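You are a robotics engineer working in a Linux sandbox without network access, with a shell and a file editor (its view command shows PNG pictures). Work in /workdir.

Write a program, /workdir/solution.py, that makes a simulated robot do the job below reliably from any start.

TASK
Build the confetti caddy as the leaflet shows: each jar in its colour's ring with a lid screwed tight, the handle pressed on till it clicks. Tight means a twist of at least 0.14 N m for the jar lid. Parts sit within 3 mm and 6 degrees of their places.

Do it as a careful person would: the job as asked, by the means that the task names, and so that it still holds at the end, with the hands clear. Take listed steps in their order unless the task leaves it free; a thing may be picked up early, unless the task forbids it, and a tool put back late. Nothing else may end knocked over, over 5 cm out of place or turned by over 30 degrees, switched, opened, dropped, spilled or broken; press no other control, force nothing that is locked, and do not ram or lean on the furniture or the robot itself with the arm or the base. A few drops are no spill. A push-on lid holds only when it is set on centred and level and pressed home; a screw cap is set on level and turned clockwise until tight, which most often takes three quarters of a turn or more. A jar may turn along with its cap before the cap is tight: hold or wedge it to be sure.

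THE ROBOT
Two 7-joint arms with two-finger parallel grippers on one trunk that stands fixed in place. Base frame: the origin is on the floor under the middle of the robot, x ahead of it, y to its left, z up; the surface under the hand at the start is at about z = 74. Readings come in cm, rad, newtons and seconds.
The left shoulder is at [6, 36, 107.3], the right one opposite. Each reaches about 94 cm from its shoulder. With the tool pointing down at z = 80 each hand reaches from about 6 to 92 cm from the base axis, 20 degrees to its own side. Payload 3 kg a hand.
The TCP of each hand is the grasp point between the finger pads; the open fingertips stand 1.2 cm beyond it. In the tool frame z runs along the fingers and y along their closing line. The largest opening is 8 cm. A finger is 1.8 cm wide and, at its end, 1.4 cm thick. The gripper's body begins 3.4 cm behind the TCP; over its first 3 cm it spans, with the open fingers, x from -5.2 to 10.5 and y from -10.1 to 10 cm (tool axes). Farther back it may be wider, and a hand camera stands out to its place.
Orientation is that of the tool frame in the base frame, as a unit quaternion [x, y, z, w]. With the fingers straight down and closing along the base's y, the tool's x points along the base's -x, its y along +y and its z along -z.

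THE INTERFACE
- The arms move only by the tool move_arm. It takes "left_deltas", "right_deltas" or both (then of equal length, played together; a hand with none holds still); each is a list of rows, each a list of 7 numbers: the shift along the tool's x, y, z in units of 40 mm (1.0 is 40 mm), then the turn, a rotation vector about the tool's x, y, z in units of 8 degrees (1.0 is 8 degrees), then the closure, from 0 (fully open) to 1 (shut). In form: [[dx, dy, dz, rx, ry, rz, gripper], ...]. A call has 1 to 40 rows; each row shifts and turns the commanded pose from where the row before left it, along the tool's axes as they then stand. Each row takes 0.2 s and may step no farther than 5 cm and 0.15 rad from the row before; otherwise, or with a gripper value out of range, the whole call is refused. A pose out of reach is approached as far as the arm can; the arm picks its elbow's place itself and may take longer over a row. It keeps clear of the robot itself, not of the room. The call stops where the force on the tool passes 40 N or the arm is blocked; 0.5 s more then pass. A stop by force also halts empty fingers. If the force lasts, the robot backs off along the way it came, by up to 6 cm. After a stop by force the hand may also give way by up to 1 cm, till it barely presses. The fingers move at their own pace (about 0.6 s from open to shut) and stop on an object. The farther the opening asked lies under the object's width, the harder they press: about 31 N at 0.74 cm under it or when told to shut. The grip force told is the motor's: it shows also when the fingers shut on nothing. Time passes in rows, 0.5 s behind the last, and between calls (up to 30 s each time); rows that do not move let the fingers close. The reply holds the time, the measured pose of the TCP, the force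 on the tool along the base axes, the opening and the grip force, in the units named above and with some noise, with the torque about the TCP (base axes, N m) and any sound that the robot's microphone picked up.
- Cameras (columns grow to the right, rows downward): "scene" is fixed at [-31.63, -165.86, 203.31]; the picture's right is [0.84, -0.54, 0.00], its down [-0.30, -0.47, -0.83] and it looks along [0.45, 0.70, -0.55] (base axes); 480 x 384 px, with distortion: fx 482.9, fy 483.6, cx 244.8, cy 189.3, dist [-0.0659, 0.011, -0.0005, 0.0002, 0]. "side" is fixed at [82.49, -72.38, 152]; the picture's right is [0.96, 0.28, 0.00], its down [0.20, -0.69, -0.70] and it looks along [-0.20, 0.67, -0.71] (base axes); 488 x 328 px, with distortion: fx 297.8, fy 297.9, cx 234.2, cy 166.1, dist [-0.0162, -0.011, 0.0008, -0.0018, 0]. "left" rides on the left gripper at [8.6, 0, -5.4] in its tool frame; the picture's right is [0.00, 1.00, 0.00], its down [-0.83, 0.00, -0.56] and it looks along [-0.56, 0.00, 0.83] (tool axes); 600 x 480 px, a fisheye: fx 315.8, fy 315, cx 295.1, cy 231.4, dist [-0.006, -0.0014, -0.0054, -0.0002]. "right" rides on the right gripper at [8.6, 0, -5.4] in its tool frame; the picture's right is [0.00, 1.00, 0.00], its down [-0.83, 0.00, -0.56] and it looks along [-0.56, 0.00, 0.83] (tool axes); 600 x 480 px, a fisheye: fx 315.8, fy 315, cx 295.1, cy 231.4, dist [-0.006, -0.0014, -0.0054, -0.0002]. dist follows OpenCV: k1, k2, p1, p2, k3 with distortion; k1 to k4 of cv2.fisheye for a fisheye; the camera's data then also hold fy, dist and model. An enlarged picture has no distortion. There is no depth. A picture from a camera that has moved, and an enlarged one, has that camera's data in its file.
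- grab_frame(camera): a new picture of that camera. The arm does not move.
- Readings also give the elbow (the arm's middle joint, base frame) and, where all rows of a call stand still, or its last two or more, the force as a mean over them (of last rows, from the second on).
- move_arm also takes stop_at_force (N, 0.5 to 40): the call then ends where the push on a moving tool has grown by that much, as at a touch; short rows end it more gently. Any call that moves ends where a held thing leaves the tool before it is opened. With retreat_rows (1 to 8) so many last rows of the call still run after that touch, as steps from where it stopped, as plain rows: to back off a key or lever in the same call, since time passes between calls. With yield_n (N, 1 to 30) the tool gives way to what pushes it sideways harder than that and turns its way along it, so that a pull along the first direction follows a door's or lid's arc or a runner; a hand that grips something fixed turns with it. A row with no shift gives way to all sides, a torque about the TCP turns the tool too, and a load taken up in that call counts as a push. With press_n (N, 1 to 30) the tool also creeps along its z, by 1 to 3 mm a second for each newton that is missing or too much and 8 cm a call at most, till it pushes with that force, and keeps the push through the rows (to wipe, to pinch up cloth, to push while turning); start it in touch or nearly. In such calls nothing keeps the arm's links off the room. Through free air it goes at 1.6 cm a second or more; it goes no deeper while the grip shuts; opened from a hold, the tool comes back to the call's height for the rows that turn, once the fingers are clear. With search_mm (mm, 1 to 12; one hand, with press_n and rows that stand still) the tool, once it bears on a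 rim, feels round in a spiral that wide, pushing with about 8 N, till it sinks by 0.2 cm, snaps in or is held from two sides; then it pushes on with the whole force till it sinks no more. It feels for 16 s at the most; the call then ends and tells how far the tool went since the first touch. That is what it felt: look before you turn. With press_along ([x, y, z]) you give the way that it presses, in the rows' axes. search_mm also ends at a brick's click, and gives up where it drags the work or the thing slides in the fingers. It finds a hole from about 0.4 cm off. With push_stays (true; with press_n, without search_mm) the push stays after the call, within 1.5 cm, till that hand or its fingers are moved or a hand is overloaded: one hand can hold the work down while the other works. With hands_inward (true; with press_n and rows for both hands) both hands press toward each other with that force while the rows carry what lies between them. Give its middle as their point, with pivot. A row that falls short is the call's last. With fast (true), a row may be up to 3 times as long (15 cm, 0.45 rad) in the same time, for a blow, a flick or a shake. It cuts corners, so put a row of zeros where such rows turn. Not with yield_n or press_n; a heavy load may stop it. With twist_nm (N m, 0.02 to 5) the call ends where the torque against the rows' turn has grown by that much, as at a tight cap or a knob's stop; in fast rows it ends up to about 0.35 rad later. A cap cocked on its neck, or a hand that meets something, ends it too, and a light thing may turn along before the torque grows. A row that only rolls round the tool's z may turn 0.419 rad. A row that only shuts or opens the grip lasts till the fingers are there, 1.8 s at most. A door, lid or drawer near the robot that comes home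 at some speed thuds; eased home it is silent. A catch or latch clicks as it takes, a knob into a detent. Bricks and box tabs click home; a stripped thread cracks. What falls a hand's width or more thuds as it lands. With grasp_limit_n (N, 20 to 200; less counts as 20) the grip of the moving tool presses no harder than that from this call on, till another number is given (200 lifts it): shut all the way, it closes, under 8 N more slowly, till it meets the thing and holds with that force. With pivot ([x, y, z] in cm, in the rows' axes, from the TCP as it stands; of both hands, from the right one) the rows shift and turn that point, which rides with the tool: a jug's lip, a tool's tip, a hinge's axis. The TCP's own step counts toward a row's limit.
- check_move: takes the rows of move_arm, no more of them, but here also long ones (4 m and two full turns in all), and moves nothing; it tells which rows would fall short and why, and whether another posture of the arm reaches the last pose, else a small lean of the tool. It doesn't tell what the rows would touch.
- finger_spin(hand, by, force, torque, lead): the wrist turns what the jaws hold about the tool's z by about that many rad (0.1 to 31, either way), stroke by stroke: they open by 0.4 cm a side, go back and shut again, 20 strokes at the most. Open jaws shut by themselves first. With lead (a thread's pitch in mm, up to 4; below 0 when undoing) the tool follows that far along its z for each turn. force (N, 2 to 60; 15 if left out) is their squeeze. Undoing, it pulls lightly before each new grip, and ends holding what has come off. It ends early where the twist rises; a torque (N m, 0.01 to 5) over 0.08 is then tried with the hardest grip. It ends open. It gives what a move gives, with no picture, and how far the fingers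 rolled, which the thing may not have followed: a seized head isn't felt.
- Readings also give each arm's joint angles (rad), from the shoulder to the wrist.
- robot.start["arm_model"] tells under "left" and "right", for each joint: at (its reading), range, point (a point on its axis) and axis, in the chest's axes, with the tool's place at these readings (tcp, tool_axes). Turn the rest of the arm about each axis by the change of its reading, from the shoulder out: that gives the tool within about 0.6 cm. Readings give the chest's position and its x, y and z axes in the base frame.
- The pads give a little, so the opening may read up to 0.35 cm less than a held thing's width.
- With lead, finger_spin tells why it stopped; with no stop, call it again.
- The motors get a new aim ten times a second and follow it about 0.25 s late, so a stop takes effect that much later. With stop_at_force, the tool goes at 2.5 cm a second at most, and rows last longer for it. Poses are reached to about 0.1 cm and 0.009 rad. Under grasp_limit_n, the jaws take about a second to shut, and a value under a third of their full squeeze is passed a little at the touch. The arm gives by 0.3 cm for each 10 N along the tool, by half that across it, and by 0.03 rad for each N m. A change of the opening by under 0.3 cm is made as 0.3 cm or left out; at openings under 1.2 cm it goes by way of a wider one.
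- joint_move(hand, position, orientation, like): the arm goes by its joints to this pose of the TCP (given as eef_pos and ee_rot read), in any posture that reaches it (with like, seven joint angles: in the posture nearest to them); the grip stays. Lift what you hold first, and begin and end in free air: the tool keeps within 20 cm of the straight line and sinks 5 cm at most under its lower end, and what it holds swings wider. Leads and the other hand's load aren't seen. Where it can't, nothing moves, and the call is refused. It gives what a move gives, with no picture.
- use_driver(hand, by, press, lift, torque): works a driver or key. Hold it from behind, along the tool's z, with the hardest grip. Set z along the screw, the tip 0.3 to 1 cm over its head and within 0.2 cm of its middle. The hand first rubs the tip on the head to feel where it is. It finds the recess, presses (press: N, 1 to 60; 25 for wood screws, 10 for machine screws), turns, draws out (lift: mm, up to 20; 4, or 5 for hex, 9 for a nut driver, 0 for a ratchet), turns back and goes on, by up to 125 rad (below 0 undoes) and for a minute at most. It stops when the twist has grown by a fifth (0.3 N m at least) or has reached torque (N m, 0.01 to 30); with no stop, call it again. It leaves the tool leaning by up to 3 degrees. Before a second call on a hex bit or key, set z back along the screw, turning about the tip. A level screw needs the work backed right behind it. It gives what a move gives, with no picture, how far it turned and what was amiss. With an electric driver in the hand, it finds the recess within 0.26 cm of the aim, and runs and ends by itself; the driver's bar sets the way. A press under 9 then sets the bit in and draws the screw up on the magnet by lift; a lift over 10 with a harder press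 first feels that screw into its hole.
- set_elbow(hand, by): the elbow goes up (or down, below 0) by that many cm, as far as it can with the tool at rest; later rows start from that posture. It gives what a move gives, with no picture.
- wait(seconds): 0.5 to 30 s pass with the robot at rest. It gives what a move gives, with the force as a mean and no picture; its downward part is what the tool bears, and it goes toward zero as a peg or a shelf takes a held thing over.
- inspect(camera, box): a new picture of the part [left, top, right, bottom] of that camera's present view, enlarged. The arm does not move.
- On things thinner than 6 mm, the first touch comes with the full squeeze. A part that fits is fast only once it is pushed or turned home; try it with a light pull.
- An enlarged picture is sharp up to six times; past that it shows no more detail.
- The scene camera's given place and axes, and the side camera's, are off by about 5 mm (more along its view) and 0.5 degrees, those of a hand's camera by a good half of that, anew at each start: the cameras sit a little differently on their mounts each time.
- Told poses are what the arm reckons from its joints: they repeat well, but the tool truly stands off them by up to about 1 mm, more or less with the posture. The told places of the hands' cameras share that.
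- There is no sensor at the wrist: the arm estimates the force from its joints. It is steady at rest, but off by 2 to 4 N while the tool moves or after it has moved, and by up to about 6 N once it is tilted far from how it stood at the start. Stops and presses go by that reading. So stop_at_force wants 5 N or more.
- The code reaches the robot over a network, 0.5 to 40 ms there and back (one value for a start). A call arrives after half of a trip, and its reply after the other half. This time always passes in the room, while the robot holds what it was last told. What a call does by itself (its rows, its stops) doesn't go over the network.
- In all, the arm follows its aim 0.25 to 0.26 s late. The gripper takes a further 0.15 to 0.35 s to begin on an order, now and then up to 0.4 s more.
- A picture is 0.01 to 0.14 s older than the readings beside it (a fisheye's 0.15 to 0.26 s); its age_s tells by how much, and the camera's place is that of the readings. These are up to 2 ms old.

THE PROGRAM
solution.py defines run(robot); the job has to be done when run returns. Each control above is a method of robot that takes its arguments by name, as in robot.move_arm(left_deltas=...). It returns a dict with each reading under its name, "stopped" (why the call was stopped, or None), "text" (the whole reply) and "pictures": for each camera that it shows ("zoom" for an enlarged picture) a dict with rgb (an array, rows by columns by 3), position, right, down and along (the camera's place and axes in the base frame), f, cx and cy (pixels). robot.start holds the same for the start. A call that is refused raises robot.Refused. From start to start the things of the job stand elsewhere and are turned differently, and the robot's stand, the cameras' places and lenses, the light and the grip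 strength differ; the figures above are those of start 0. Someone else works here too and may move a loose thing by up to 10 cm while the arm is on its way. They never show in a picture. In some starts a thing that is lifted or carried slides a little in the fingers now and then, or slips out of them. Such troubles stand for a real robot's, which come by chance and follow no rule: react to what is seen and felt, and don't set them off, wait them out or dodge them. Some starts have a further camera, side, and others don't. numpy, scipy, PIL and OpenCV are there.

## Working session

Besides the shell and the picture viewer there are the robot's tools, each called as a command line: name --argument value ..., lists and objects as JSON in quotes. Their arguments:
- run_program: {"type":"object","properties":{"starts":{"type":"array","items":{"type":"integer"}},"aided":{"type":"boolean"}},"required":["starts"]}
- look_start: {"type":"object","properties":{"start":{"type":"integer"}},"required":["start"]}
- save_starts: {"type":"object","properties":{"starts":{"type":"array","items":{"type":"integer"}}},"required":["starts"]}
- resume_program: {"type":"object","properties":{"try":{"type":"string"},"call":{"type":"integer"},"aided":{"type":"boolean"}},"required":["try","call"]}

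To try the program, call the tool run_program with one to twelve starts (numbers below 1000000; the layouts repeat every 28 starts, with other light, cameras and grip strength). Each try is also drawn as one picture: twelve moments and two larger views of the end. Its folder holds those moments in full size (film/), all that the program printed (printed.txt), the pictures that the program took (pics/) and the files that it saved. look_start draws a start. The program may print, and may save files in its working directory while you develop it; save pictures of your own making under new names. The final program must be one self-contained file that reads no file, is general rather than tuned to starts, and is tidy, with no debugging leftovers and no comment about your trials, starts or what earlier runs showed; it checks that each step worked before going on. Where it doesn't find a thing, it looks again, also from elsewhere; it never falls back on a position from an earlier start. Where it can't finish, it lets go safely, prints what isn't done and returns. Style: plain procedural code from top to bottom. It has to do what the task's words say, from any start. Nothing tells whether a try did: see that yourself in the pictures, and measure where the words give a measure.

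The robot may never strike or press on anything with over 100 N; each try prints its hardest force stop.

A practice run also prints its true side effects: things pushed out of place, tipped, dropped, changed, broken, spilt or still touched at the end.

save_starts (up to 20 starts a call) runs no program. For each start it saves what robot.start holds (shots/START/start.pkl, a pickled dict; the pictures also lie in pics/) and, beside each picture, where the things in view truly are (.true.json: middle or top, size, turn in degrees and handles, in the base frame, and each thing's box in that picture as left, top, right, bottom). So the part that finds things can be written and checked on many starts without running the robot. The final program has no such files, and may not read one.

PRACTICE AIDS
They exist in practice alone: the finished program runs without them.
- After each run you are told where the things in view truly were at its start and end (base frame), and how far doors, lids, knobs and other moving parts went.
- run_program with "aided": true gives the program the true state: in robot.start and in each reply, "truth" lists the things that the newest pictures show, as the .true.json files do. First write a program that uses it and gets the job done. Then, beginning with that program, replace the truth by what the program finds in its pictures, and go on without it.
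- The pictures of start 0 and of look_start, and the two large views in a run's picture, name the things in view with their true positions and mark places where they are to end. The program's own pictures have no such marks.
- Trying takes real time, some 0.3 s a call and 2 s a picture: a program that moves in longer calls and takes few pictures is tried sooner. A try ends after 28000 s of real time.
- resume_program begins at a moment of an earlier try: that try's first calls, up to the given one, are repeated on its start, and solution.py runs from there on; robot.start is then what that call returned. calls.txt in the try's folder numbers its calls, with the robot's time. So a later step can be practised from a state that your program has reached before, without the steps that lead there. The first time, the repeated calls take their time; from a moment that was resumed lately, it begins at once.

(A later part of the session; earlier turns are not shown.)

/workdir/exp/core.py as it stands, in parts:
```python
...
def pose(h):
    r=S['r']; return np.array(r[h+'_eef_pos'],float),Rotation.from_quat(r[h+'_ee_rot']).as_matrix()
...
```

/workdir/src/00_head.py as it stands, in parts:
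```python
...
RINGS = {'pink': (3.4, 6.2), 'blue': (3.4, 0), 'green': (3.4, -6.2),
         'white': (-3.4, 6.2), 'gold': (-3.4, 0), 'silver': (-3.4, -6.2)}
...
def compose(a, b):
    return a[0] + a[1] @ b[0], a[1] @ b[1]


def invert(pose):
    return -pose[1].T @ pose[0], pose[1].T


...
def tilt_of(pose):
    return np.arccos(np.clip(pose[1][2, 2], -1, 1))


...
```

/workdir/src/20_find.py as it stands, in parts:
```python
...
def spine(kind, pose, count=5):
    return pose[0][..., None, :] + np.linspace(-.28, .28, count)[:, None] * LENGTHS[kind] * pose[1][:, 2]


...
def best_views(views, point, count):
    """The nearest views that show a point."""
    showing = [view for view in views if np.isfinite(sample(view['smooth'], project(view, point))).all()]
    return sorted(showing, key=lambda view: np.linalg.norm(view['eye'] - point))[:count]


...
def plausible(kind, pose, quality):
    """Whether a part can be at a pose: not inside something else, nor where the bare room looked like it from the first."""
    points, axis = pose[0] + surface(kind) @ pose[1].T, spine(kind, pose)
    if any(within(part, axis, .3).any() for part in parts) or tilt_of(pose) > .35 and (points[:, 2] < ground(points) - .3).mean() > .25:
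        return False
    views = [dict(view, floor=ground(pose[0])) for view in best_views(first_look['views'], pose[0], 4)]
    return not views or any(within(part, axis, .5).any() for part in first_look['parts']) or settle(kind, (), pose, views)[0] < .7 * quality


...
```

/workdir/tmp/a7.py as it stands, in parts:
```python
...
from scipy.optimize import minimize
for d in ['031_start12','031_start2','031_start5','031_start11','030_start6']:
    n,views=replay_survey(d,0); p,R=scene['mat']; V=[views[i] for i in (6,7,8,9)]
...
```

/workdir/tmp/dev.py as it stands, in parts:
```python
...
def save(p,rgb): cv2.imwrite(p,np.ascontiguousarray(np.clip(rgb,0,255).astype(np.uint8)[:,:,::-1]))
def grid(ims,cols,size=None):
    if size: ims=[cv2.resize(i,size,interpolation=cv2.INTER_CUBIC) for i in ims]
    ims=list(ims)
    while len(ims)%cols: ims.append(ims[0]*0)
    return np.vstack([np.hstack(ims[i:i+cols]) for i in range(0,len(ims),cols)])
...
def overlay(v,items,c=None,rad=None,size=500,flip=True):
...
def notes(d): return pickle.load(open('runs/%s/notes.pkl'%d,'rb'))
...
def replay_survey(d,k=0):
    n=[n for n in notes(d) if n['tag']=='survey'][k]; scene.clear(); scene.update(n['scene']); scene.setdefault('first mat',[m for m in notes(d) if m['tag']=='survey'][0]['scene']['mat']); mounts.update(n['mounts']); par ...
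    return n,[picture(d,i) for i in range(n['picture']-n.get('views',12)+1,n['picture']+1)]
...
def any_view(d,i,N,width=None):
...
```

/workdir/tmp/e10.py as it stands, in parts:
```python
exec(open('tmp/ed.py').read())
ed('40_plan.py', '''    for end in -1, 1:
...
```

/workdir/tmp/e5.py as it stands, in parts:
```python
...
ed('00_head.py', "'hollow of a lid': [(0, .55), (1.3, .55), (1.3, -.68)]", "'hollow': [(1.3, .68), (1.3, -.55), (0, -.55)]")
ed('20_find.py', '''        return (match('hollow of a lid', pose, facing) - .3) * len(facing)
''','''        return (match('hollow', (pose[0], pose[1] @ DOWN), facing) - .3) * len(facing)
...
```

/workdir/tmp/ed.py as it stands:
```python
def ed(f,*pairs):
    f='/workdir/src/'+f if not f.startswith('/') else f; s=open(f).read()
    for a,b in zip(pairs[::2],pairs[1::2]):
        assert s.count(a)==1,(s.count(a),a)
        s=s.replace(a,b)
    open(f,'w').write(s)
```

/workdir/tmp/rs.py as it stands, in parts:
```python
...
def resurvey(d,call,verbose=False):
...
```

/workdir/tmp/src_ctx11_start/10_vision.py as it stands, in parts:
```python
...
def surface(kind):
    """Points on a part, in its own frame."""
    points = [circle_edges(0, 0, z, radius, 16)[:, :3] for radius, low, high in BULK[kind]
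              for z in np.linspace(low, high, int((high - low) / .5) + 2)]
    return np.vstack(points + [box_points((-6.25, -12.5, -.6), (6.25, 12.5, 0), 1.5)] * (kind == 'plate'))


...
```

```bash
cd /workdir && cat > tmp/h1.py <<'EOF'
import sys; sys.argv=sys.argv[:1]
exec(open('tmp/rs.py').read())
n,views=resurvey('035_start0',0,'lid')
P=np.array([75.6,36.1,77.2]); p=min(parts,key=lambda p:np.linalg.norm(p['pose'][0]-P))
ims=[overlay(v,[],P,4,300) for v in best_views(views,P,4)]+[overlay(v,[('lid',p['pose'])],P,4,300) for v in best_views(views,P,4)]
N=notes('035_start0'); r=[m for m in N if m['tag']=='refit' and m['kind']=='lid'][:2]
for m in r: print(m['pose'][0],m['pose'][1][:,2],m['quality']); v=any_view('035_start0',m['picture'],N); ims+=[overlay(v,[],P,4,300),overlay(v,[('lid',m['pose'])],P,4,300)]
save('tmp/m.png',grid(ims,4))
for d in glob.glob('runs/0[23]*_start0/notes.pkl'):
    S=[n for n in pickle.load(open(d,'rb')) if n['tag']=='survey']
    if S: print(d,[(q['pose'][0].round(1).tolist(),int(np.degrees(tilt_of(q['pose'])))) for q in S[0]['parts'] if q['kind']=='lid'])
EOF
OMP_NUM_THREADS=1 python tmp/h1.py
```

```text
035_start0 47 views 12 28s gone [] new [] missing []
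    lid [-13.4 -30.3  75.5] [0. 0. 1.] 0.94 0.89
    lid [-15.3 -37.4  75.5] [0. 0. 1.] 0.93 0.88
    lid [-15.9 -15.8  75.5] [0. 0. 1.] 0.91 0.86
    lid [ -7.7 -29.2  75.5] [0. 0. 1.] 0.85 0.80
    lid [-21.8 -23.4  74.7] [0. 0. 1.] 0.85 0.80
    lid [ 1.5 35.7 77.4] [-0.63 -0.13  0.76] 0.52 0.52
[75.309 35.991 77.427] [-0.599 -0.162  0.784] 0.6977354288101196
[75.245 36.053 77.432] [-0.603 -0.186  0.776] 0.5587018132209778
runs/035_start0/notes.pkl [([60.5, -29.8, 75.5], 0), ([58.6, -37.0, 75.5], 0), ([58.0, -15.3, 75.5], 0), ([66.2, -28.7, 75.5], 0), ([52.1, -23.0, 74.7], 0), ([75.4, 36.2, 77.4], 40)]
runs/029_start0/notes.pkl [([58.6, -36.9, 75.5], 1), ([60.4, -29.8, 75.5], 1), ([58.0, -15.3, 75.5], 0), ([66.1, -28.7, 75.5], 0), ([52.0, -22.9, 74.8], 1), ([75.5, 36.3, 77.5], 20)]
runs/028_start0/notes.pkl [([60.4, -29.8, 75.5], 0), ([58.6, -36.9, 75.5], 2), ([58.0, -15.3, 75.5], 0), ([52.0, -23.0, 74.7], 0), ([66.2, -28.7, 75.5], 0), ([75.5, 36.3, 77.6], 20)]
runs/025_start0/notes.pkl [([60.5, -29.8, 75.4], 0), ([58.6, -37.0, 75.5], 0), ([58.0, -15.3, 75.5], 0), ([66.2, -28.7, 75.4], 2), ([52.1, -23.0, 74.7], 0), ([92.3, -16.4, 75.2], 31)]
runs/024_start0/notes.pkl [([60.4, -29.8, 75.5], 0), ([58.6, -36.9, 75.5], 0), ([58.0, -15.3, 75.5], 0), ([66.1, -28.7, 75.5], 0), ([52.0, -22.9, 74.7], 1), ([75.6, 36.4, 77.6], 23)]
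runs/030_start0/notes.pkl [([60.4, -29.8, 75.5], 0), ([58.6, -36.9, 75.4], 0), ([58.0, -15.3, 75.5], 0), ([66.1, -28.7, 75.5], 1), ([52.0, -22.9, 74.7], 1), ([75.5, 36.4, 77.6], 27)]
runs/022_start0/notes.pkl [([60.4, -29.8, 75.5], 0), ([58.6, -36.9, 75.5], 1), ([58.0, -15.3, 75.5], 0), ([66.1, -28.7, 75.5], 0), ([52.0, -23.0, 74.7], 1), ([92.7, -16.4, 74.7], 30)]
```

View /workdir/tmp/m.png

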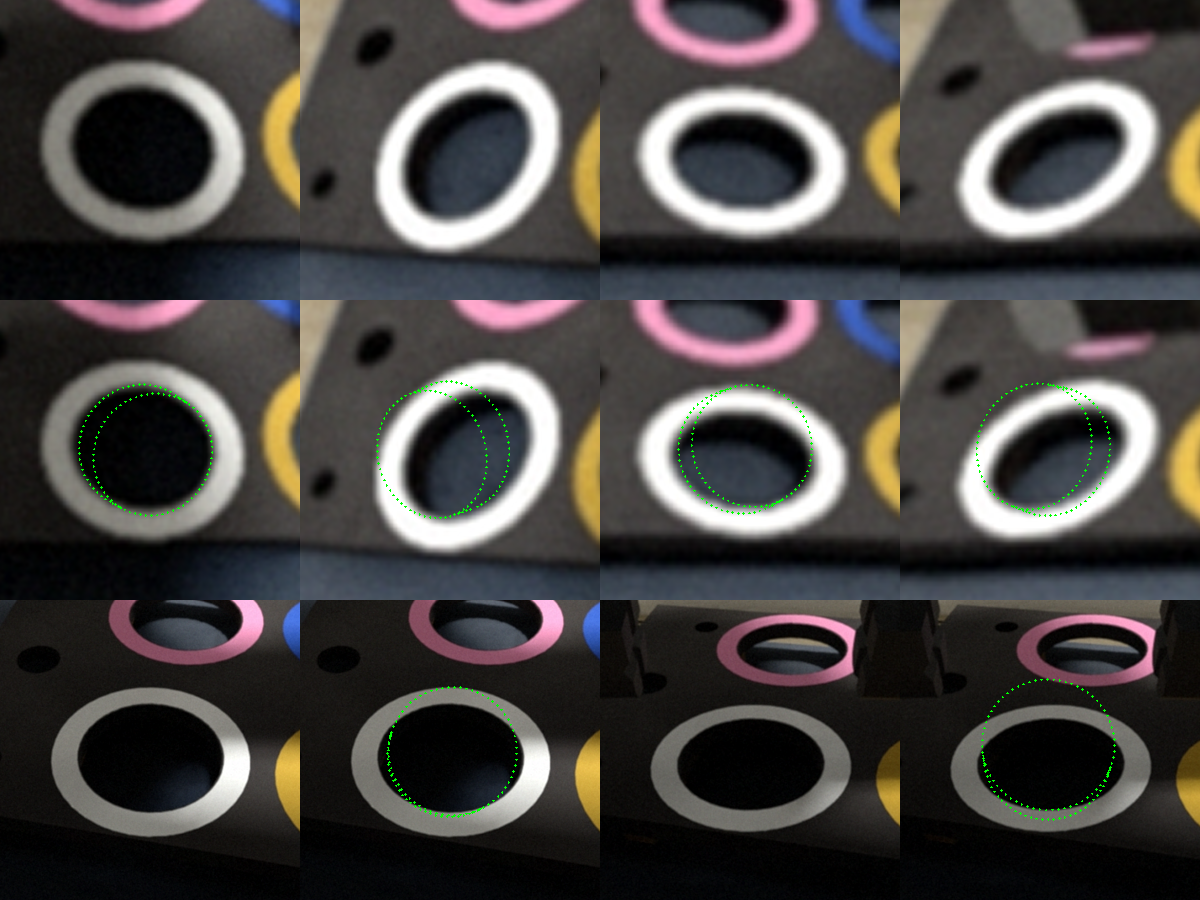

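```bash
cd /workdir && cat > tmp/h2.py <<'EOF'
import sys; sys.argv=sys.argv[:1]
exec(open('tmp/rs.py').read())
for d in ('031_start11','030_start0'):
  for n in notes(d):
    if n['tag']=='survey': b=n['scene']['base'][0]*[1,1,0]; print(d,n['call'],b,[((q['pose'][0]-b).round(1).tolist(),int(np.degrees(tilt_of(q['pose'])))) for q in n['parts'] if q['kind']=='lid'])
n,views=replay_survey('035_start0',0)
ims=[overlay(v,[(p['kind'],p['pose']) for p in parts if p['kind']=='lid'],size=600)[120:] for v in views[1::2]]
save('tmp/m.png',grid(ims,3))
EOF
OMP_NUM_THREADS=1 python tmp/h2.py
```

```text
031_start11 47 [63.907 -4.519  0.   ] [([-15.2, -29.2, 75.4], 0), ([-6.1, -32.0, 75.3], 1), ([-13.2, -36.7, 75.4], 0), ([-7.2, -38.8, 75.3], 2), ([-12.9, -21.0, 75.3], 1), ([19.8, 0.8, 75.0], 29)]
031_start11 181 [63.957 -4.549  0.   ] [([-13.2, -36.7, 75.3], 2), ([-15.3, -29.2, 75.4], 0), ([-13.0, -21.0, 75.3], 1), ([-6.2, -31.9, 75.3], 1), ([-7.2, -38.8, 75.2], 1), ([1.5, 23.4, 77.0], 31)]
031_start11 606 [64.145 -4.531  0.   ] [([7.5, -36.4, 75.4], 1)]
031_start11 767 [64.174 -4.548  0.   ] []
030_start0 47 [73.863  0.495  0.   ] [([-13.4, -30.3, 75.5], 0), ([-15.2, -37.4, 75.4], 0), ([-15.9, -15.8, 75.5], 0), ([-7.7, -29.2, 75.5], 1), ([-21.8, -23.4, 74.7], 1), ([1.6, 35.9, 77.6], 27)]
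030_start0 148 [73.925  0.592  0.   ] [([-13.5, -30.4, 75.5], 0), ([-15.3, -37.5, 75.4], 2), ([-15.9, -15.9, 75.5], 0), ([-7.8, -29.3, 75.5], 0), ([-21.9, -23.5, 74.7], 0), ([1.5, 35.7, 77.6], 27)]
030_start0 307 [73.861  0.525  0.   ] [([-13.4, -30.3, 75.5], 0), ([-15.2, -37.4, 75.5], 0), ([-15.9, -15.9, 75.5], 0), ([-7.7, -29.2, 75.5], 0), ([-21.8, -23.5, 74.7], 0), ([6.1, -41.8, 75.5], 0)]
030_start0 502 [73.868  0.509  0.   ] [([-15.2, -37.4, 75.5], 2), ([-13.4, -30.3, 75.5], 1), ([-21.8, -23.4, 74.6], 0), ([6.0, -41.7, 75.5], 1)]
030_start0 567 [73.877  0.509  0.   ] [([-13.4, -30.3, 75.5], 0), ([-15.2, -37.4, 75.5], 0), ([-21.9, -23.4, 74.7], 0), ([6.0, -41.7, 75.5], 0)]
030_start0 631 [73.856  0.505  0.   ] [([-13.4, -30.3, 75.5], 0), ([-15.2, -37.4, 75.5], 0), ([-21.8, -23.4, 74.6], 1), ([6.1, -41.7, 75.5], 0)]
030_start0 699 [73.867  0.513  0.   ] [([-15.2, -37.4, 75.4], 2), ([-13.4, -30.3, 75.5], 0), ([-21.8, -23.4, 74.6], 0), ([6.0, -41.7, 75.5], 2)]
030_start0 764 [73.856  0.503  0.   ] [([-13.4, -30.3, 75.5], 0), ([-15.2, -37.4, 75.5], 0), ([-21.8, -23.4, 74.6], 1), ([6.0, -41.7, 75.5], 0)]
```

View /workdir/tmp/m.png

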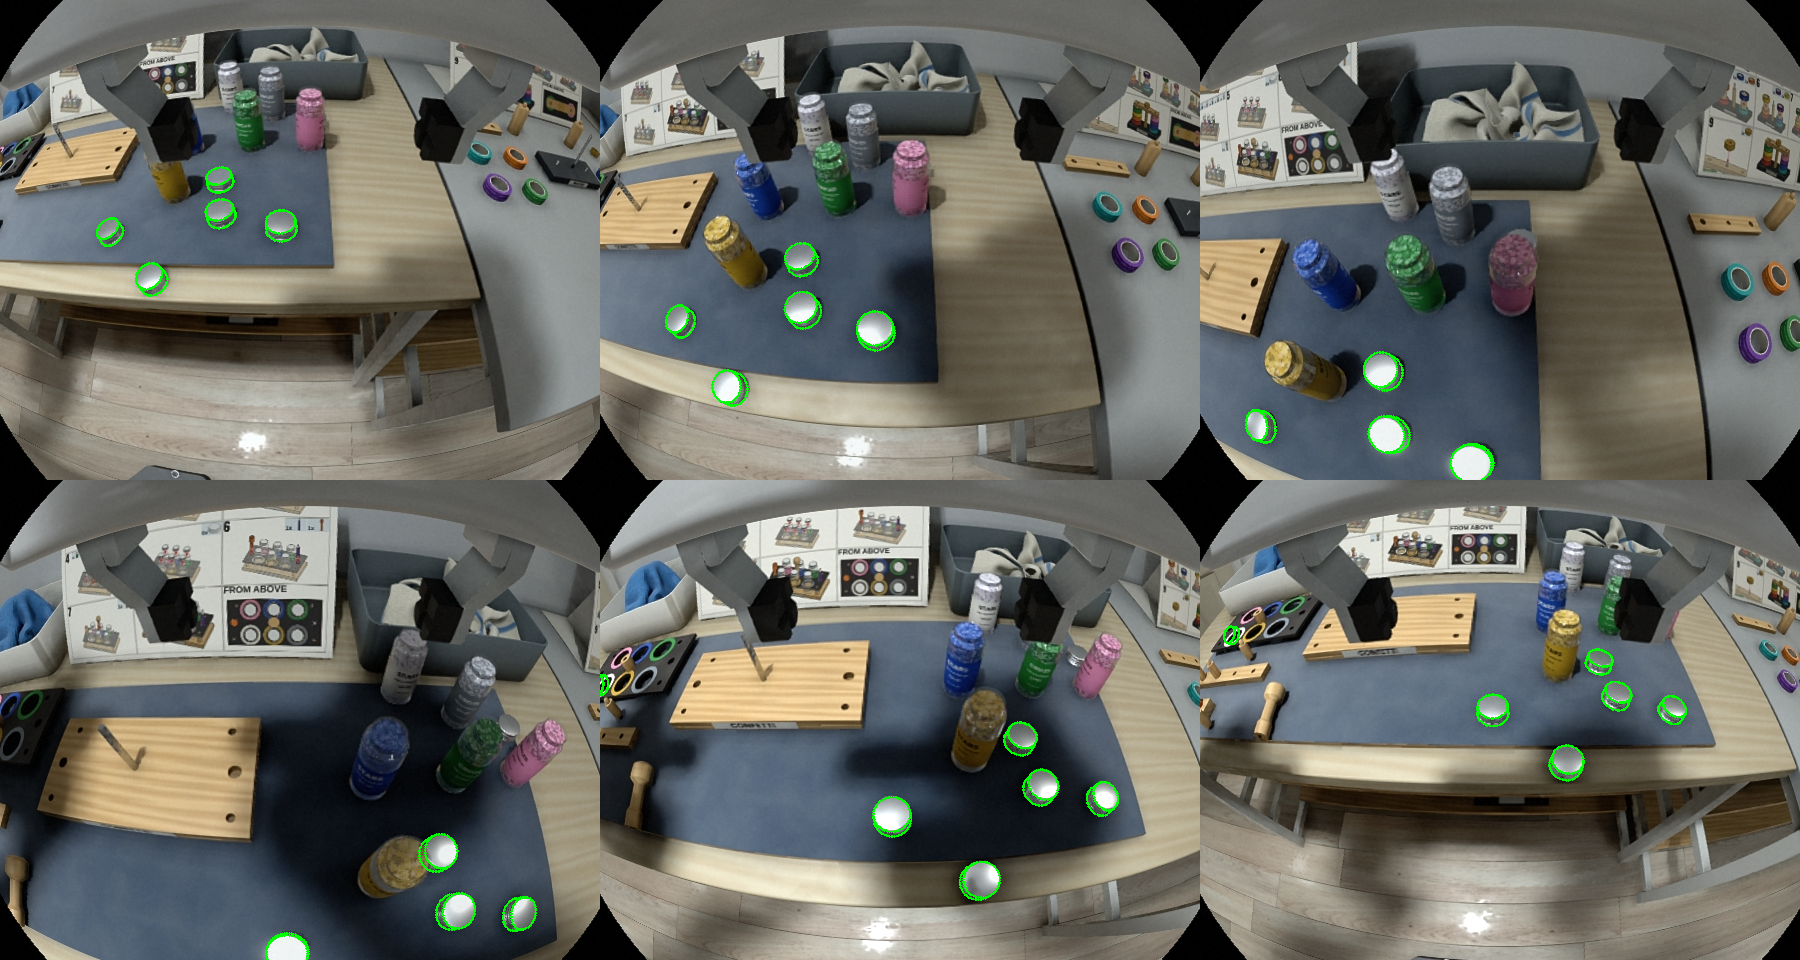

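```bash
cd /workdir && cat > tmp/e11.py <<'EOF'
exec(open('tmp/ed.py').read())
ed('20_find.py', '''    """Whether a part can be at a pose: not inside something else, nor where the bare room looked like it from the first."""
    points, axis = pose[0] + surface(kind) @ pose[1].T, spine(kind, pose)
''','''    """Whether a part can be at a pose: not inside something else, nor where the bare room looked like it from the first."""
    points, axis = pose[0] + surface(kind) @ pose[1].T, spine(kind, pose)
    over_plate = [compose(invert(part['pose']), pose)[0][:2] for part in parts if part['kind'] == 'plate']
    if kind == 'lid' and any(np.linalg.norm(place - ring) < 1.3 for place in over_plate for ring in RINGS.values()):
        return False
''')
EOF
python tmp/e11.py; cat > tmp/h3.py <<'EOF'
import sys; a=sys.argv[1]; sys.argv=sys.argv[:1]
exec(open('tmp/rs.py').read())
n,views=resurvey(a,0,'lid')
EOF
OMP_NUM_THREADS=1 python tmp/h3.py 035_start0 & OMP_NUM_THREADS=1 python tmp/h3.py 031_start11; wait; ./mk.sh
```

```text
035_start0 47 views 12 29s gone ['lid [1.5, 35.7, 77.4] 40'] new ['lid [17.8, -16.4, 75.6] 38'] missing []
    lid [-13.4 -30.3  75.5] [0. 0. 1.] 0.94 0.89
    lid [-15.3 -37.4  75.5] [0. 0. 1.] 0.93 0.88
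    lid [-15.9 -15.8  75.5] [0. 0. 1.] 0.91 0.86
    lid [ -7.7 -29.2  75.5] [0. 0. 1.] 0.85 0.80
    lid [-21.8 -23.4  74.7] [0. 0. 1.] 0.85 0.80
    lid [ 17.8 -16.4  75.6] [ 0.63 -0.02  0.78] 0.52 0.52
031_start11 47 views 12 55s gone ['lid [19.8, 0.8, 75.0] 29'] new ['lid [7.7, -36.4, 75.5] 0'] missing []
    lid [-15.2 -29.2  75.5] [0. 0. 1.] 0.93 0.88
    lid [ -6.2 -32.   75.5] [0. 0. 1.] 0.90 0.85
    lid [-13.  -21.   75.5] [0. 0. 1.] 0.89 0.84
    lid [-13.2 -36.7  75.5] [0. 0. 1.] 0.89 0.84
    lid [ -7.3 -38.8  75.5] [0. 0. 1.] 0.87 0.82
    lid [  7.7 -36.4  75.5] [0. 0. 1.] 0.51 0.56
1878 solution.py
```

```bash
cd /workdir && wc -l src/*.py && cat src/20_find.py
```

```text
  171 src/00_head.py
  271 src/10_vision.py
  255 src/20_find.py
  135 src/30_arms.py
  303 src/40_plan.py
  151 src/50_survey.py
  274 src/60_handle.py
  273 src/70_job.py
   45 src/90_debug.py
 1878 total
# ---------------------------------------------------------------- finding the parts

def others(*skipped):
    return [part for part in parts if not any(part is other for other in skipped)]


def slabs(*skipped):
    """What lies flat on the table: (pose of the top's middle, half sizes)."""
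    plates = [part for part in others(*skipped) if part['kind'] == 'plate']
    return [(scene[name], *SLABS[name][:2]) for name in SLABS if name in scene] + [(part['pose'], 6.25, 12.5) for part in plates]


def ground(points):
    """The height of the table, or of what lies flat on it, under some points."""
    return np.max([np.where((np.abs((points - p) @ R)[..., :2] < size).all(-1), p[2], TABLE) for (p, R), *size in slabs()], 0)


def part_in(name):
    return next((part for part in parts if part['seat'] == name), None)


def seat_for(name):
    _, place, height, depth, mark = SEATS[name]
    p, R = compose(scene['base'], (np.array([*place, height - BASE_TOP]), LEVEL))
    return dict(name=name, pose=(p, R), depth=depth, mark=mark)


def sits_in(part, name):
    p, R = compose(invert(seat_for(name)['pose']), part['pose'])
    return np.linalg.norm(p) < .45 and tilt_of((p, R)) < .1


def resting(kind, places, R):
    """The middles of a part that rests at these places in this attitude."""
    axis = R[:, 2]
    rims = np.array([(radius, height) for radius, *ends in BULK[kind] for height in ends])
    lowest = rims @ [unit(axis[2] * axis - UP), axis]
    lowest = lowest[lowest[:, 2].argmin()]
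    height = ground(places + lowest)
    if axis[2] > .99 and kind == 'pillar':
        height = height - .9 * (height > MAT_TOP + .5)
    if axis[2] > .99 and kind in TOOL_HOLES:
        height = np.minimum(height, MAT_TOP)
    return np.concatenate([places[..., :2], (height - lowest[2])[..., None]], -1)


def on_ground(kind, pose):
    """A part that was measured a little too low is raised onto what it rests on."""
    sunk = resting(kind, *pose)[2] - pose[0][2]
    return pose[0] + UP * sunk * (0 < sunk < .4), pose[1]


def lies_flat(kind, pose):
    """Whether a part lies on its side on even ground, as nearly as its pose can be measured."""
    if kind not in LYING or abs(tilt_of(pose) - np.radians(LYING[kind])) > .1:
        return False
    heights = ground(pose[0] + np.outer([-.45, .45], LENGTHS[kind] * pose[1][:, 2]))
    return heights[0] == heights[1] and abs(resting(kind, *pose)[2] - pose[0][2]) < .4


def colour_map(view):
    """For each pixel, the number of the nearest of the TINTS, counted from 1; 0 where the picture is blanked."""
    if 'colours' not in view['fields']:
        tints = tint(np.float32(cv2.medianBlur(view['rgb'], 5))) - scene['wood'][view['hand']]
        nearest = np.argmin([((tints - np.float32(t)) ** 2).sum(2) for t in TINTS.values()], 0)
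        view['fields']['colours'] = np.uint8((nearest + 1) * np.isfinite(view['smooth'][..., 0]))
    return view['fields']['colours']


def colour_share(colours, views, points):
    """The share of the views in which each point has one of these colours."""
    wanted = np.array([False] + [name in colours for name in TINTS])
    shown = np.array([sample(colour_map(view), project(view, points), 0, cv2.INTER_NEAREST) for view in views])
    return wanted[shown].sum(0) / np.maximum((shown > 0).sum(0), min(len(views), 2))


def spine(kind, pose, count=5):
    return pose[0][..., None, :] + np.linspace(-.28, .28, count)[:, None] * LENGTHS[kind] * pose[1][:, 2]


def within(part, points, margin):
    x, y, z = np.moveaxis((points - part['pose'][0]) @ part['pose'][1], -1, 0)
    return np.any([(np.hypot(x, y) < radius + margin) & (low - margin < z) & (z < high + margin)
                   for radius, low, high in BULK[part['kind']]], 0)


def unobstructed(view, kind, point, *skipped):
    """A copy of a view of something at a point, in which the parts that may stand before it are blanked."""
    hidden, sight = np.zeros(view['smooth'].shape[:2], np.uint8), point - view['eye']
    floor = point[2] if kind in FLAT_EDGES else min(ground(point), point[2])
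    for part in others(*skipped):
        p, R = part['pose']
        points = p + surface(part['kind']) @ R.T
        points = points[(points[:, 2] > floor + .15) & (unit(points - view['eye']) @ view['axes'][2] > .3)]
        if len(points) and (kind in FLAT_EDGES or np.linalg.norm((p - view['eye'])[:2]) < np.linalg.norm(sight[:2]) + 1):
            cover(hidden, view, points)
    hidden = cv2.dilate(hidden, np.ones((5, 5)))
    return dict(view, smooth=np.where(hidden[..., None], np.nan, view['smooth']), floor=floor, fields={})


def best_views(views, point, count):
    """The nearest views that show a point."""
    showing = [view for view in views if np.isfinite(sample(view['smooth'], project(view, point))).all()]
    return sorted(showing, key=lambda view: np.linalg.norm(view['eye'] - point))[:count]


def search(kind, colours, views, attitudes, share):
    """Tries a kind of part all over the work surface; gives the poses that match the pictures, the best first."""
    mat = scene['mat']
    places = mat[0] + flat_grid(0, SLABS['mat'][0] + 11, SLABS['mat'][1] + 11, .3).reshape(-1, 3) @ mat[1].T
    middles = resting(kind, places, attitudes[0])
    before_leaflet = ((places - scene['first mat'][0]) @ scene['first mat'][1])[:, 0] < 20 + LENGTHS[kind] / 2
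    free = before_leaflet & (colour_share(colours, views, middles) > share - .1)
    for part in parts:
        free[free] = ~within(part, middles[free], .2)
    places, found = places[free], []
    tiles = np.floor(places[:, :2] / 4) @ [1, 1000]
    for R in attitudes:
        middles = resting(kind, places, R)
        likely = colour_share(colours, views, spine(kind, (middles, R))).mean(1) > share
        for tile in np.unique(tiles[likely]):
            centres = middles[likely & (tiles == tile)]
            scores = sum(edge_scores(view, kind, R, centres, .15) for view in best_views(views, centres.mean(0), 4)) / 4
            found.append((np.max(scores), (centres[np.argmax(scores)], R)))
    kept = []
    for score, pose in sorted(found, key=lambda pair: -pair[0]):
        if score > .15 and sum(np.linalg.norm(pose[0] - other[0]) < 2 for other in kept) < 2:
            kept.append(pose)
    return kept


def settle(kind, colours, pose, views):
    """Fits a resting part to the pictures; gives the match, the kind and the pose.

    A jar that was to get a lid is tried with it and without; it can only have fallen over once the lid was on.
    """
    freedom = [.4, .4, .05, 0, 0, 0] if abs(pose[1][2, 2]) > .99 else [.5, .5, .3, .15, .15, .15]
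    kinds = ('jar', 'closed jar')[int(tilt_of(pose) > .7):] if 'jar' in kind and colours in lidded else (kind,)
    fits = [(kind, on_ground(kind, fit(kind, pose, views, freedom))) for kind in kinds]
    return max(((match(kind, pose, views), kind, pose) for kind, pose in fits), key=lambda found: found[0])


def count_of(kind, colours):
    """How many parts of a kind are known; a closed jar counts as a lid, too."""
    return sum(kind in part['kind'] and part['colours'] == colours or (kind, part['kind']) == ('lid', 'closed jar')
               for part in parts)


def attitudes_at(kind, degrees):
    bearings = np.radians(np.arange(0, 180 if (kind, degrees) == ('pillar', 90) else 360, 45 if kind == 'lid' else 15))
    return [tipped(np.radians(degrees), bearing) for bearing in (bearings if degrees % 180 else [0])]


def in_seat(name, views):
    """The likeliest pose of a part in a seat; a jar may lean in its ring."""
    kind, (p, _) = SEATS[name][0], seat_for(name)['pose']
    poses = [(p + 1.1 * (R[:, 2] - UP) + .023 * tilt * UP, R)
             for tilt in ((0, 10, 15) if kind == 'jar' else (0,)) for R in attitudes_at(kind, tilt)]
    views = [dict(view, floor=ground(p)) for view in best_views(views, p, 4)]
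    return max(poses, key=lambda pose: sum(edge_scores(view, kind, pose[1], pose[0][None], .15)[0] for view in views))


def plausible(kind, pose, quality):
    """Whether a part can be at a pose: not inside something else, nor where the bare room looked like it from the first."""
    points, axis = pose[0] + surface(kind) @ pose[1].T, spine(kind, pose)
    over_plate = [compose(invert(part['pose']), pose)[0][:2] for part in parts if part['kind'] == 'plate']
    if kind == 'lid' and any(np.linalg.norm(place - ring) < 1.3 for place in over_plate for ring in RINGS.values()):
        return False
    if any(within(part, axis, .3).any() for part in parts) or tilt_of(pose) > .35 and (points[:, 2] < ground(points) - .3).mean() > .25:
        return False
    views = [dict(view, floor=ground(pose[0])) for view in best_views(first_look['views'], pose[0], 4)]
    return not views or any(within(part, axis, .5).any() for part in first_look['parts']) or settle(kind, (), pose, views)[0] < .7 * quality


def find_parts(kind, colours, count, views, least):
    """Adds the parts of a kind that are not known yet. Unusual attitudes are tried only while no clear match is found."""
    rounds = {'lid': [(0, 20), (35, 70, 90)], 'handle': [(0, 87), (70, 105)], 'pillar': [(0,), (90, 75, 60)]}
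    wanted, fits = lambda: count > count_of(kind, colours), []
    seats = [in_seat(name, views) for name in SEATS if SEATS[name][0] == kind != 'lid' and not part_in(name)
             and (kind != 'jar' or part_in('well plate') and name.replace('silver', 'white').startswith(colours))]

    def take_best(least):
        for merit, quality, found, pose in sorted(fits, key=lambda one: -one[0]):
            if wanted() and merit > least and plausible(found, pose, quality):
                LOG.append((kind, merit, quality, pose))  #dbg
                pose = right_way_up(pose, views) if kind == 'lid' else pose
                parts.append(dict(kind=found, colours=colours, pose=pose, name=kind, seat=None))

    for tilts, share in itertools.product(rounds.get(kind, [(0,), (90, 78, 66, 54), (42, 30, 18)]), (.65, .4)):
        if wanted():
            poses = [pose for tilt in tilts for pose in search(kind, colours, views, attitudes_at(kind, tilt), share)[:25]]
            for pose in poses + [pose for pose in seats if colour_share(colours, views, spine(kind, pose)).max() > share - .2]:
                near = [dict(view, floor=ground(pose[0])) for view in best_views(views, pose[0], 4)]
                quality, found, pose = settle(kind, colours, pose, near)
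                doubts = (share < .5) + sum(np.linalg.norm(pose[0] - place) < .7 for place in misses)
                fits.append((quality + .05 * (tilt_of(pose) < .04) - .1 * doubts, quality, found, pose))
            take_best(.45)
    take_best(least + .2 * (kind == 'lid'))


def right_way_up(pose, views):
    """A lid's pose, turned over if the pictures show its hollow on the other side."""
    def evidence(pose):
        facing = [view for view in best_views(views, pose[0], 4) if unit(pose[0] - view['eye']) @ pose[1][:, 2] > .45]
        return (match('hollow', (pose[0], pose[1] @ DOWN), facing) - .3) * len(facing)
    return max(pose, (pose[0], pose[1] @ DOWN), key=evidence)


def tints_at(views, points):
    return middle_value(np.vstack([tint(sample(view['smooth'], project(view, points))) for view in views]))


def find_plate(views):
    """Adds the loose well plate, found by its six rings; their colours tell which way round it lies."""
    step, (p, R) = .3, scene['mat']
    places = flat_grid(p + UP * (BASE_TOP - MAT_TOP), 27, 51, step)
    rings = np.zeros(places.shape[:2], np.float32)
    for tile in itertools.product(*([slice(i, i + 20) for i in range(0, n, 20)] for n in rings.shape)):
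        centres = places[tile].reshape(-1, 3)
        for view in best_views(views, centres.mean(0), 4):
            rings[tile] += edge_scores(view, 'ring', LEVEL, centres, .15).reshape(rings[tile].shape)
    turns = turn(np.radians(np.arange(-90, 90, 2))[:, None] * UP)
    shifts = np.round(np.array(list(RINGS.values())) @ turns[:, :2, :2].transpose(0, 2, 1) / step).astype(int)
    scores = np.array([sum(np.roll(rings, -shift, (0, 1)) for shift in six) for six in shifts])
    which, *where = np.unravel_index(scores.argmax(), scores.shape)
    views = best_views(views, places[tuple(where)], 5)
    p, R = fit('plate', (places[tuple(where)], turns[which]), views, [.4, .4, .1, .005, .005, .04])
    blue, gold = (tints_at(views, p + circle_edges(*RINGS[name], 0, 2.4)[:, :3] @ R.T)[1] for name in ('blue', 'gold'))
    LOG.append(('plate', match('plate', (p, R), views), blue, gold))  #dbg
    if match('plate', (p, R), views) > .35:
        parts.append(dict(kind='plate', colours=(), pose=(p, R if blue > gold else R * [-1, -1, 1]), name='plate', seat=None))


def label_shade(jar, views):
    """How much brighter a jar's label is than the confetti above it."""
    (p, R), shades = jar['pose'], []
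    for view in best_views(views, p, 6):
        view, axis = unobstructed(view, 'jar', p, jar), R[:, 2]
        facing = unit(np.cross(axis, np.cross(view['eye'] - p, axis)))
        front = p + 1.9 * turn(np.linspace(-.7, .7, 7)[:, None] * axis) @ facing
        label, confetti = (sample(view['smooth'], project(view, front + np.linspace(*band, 9)[:, None, None] * axis))
                           for band in ((-1.5, 1.1), (1.8, 2.8)))
        shades.append(np.log(middle_value(label.sum(2)) / middle_value(confetti.sum(2))))
    return middle_value(np.concatenate(shades))


def name_jars(views):
    """Names the jars by colour. Silver and white differ in their labels, so both are named only when both are known."""
    pale = [part for part in parts if 'jar' in part['kind'] and part['colours'] == ('white',)]
    loose = sorted((jar for jar in pale if not jar['seat']), key=lambda jar: label_shade(jar, views))
    for jar, name in zip(loose * (len(pale) == 2), [name for name in ('silver jar', 'white jar') if not part_in(name)]):
        jar['name'] = name
    for part in parts:
        if 'jar' in part['kind'] and part['colours'] != ('white',):
            part['name'] = part['colours'][0] + ' jar'
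```

```bash
cd /workdir && cat tmp/h3.py; cat tmp/f3.py; cat mk.sh; ls runs 2>/dev/null | tail -20; ls | head -50
```

```text
import sys; a=sys.argv[1]; sys.argv=sys.argv[:1]
exec(open('tmp/rs.py').read())
n,views=resurvey(a,0,'lid')
import sys; sys.argv=sys.argv[:1]
exec(open('tmp/rs.py').read())
n,views=resurvey('034_start26',1275)
for p in parts:
    if p['kind']=='lid':
        print(p['pose'][0],p['pose'][1][:,2]); name=[s for s in steps_left() if 'lid' in s][0]
        for _ in range(4):
            t=time.time(); w=plan(p,[seat_for(name)]); print(way_text(w),'%.0fs'%(time.time()-t), w and (w['stop']['pose'][0]-scene['base'][0],w['stop']['pose'][1][:,2]))
            if not w or w['stop']['mark']: break
            p['pose']=compose((w['stop']['pose'][0]-w['give']@centred(w['grasp'])[0],w['give']),centred(w['grasp']))
n,views=resurvey('034_start26',668,'lid')
#!/bin/bash
# mk.sh [extra files]: practice build; mk.sh final: build without the logging
if [ "$1" = final ]; then cat src/[0-7]*.py | grep -v '#dbg$' > solution.py; else cat src/*.py "$@" > solution.py; fi
python -m py_compile solution.py && wc -l solution.py
032_start9
033_start1
033_start12
033_start15
033_start20
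033_start22
033_start24
033_start3
033_start5
034_start17
034_start18
034_start19
034_start21
034_start23
034_start25
034_start26
034_start27
035_start0
035_start23
035_start4
__pycache__
exp
mk.sh
pics
runs
shots
solution.py
src
start0
tmp
```

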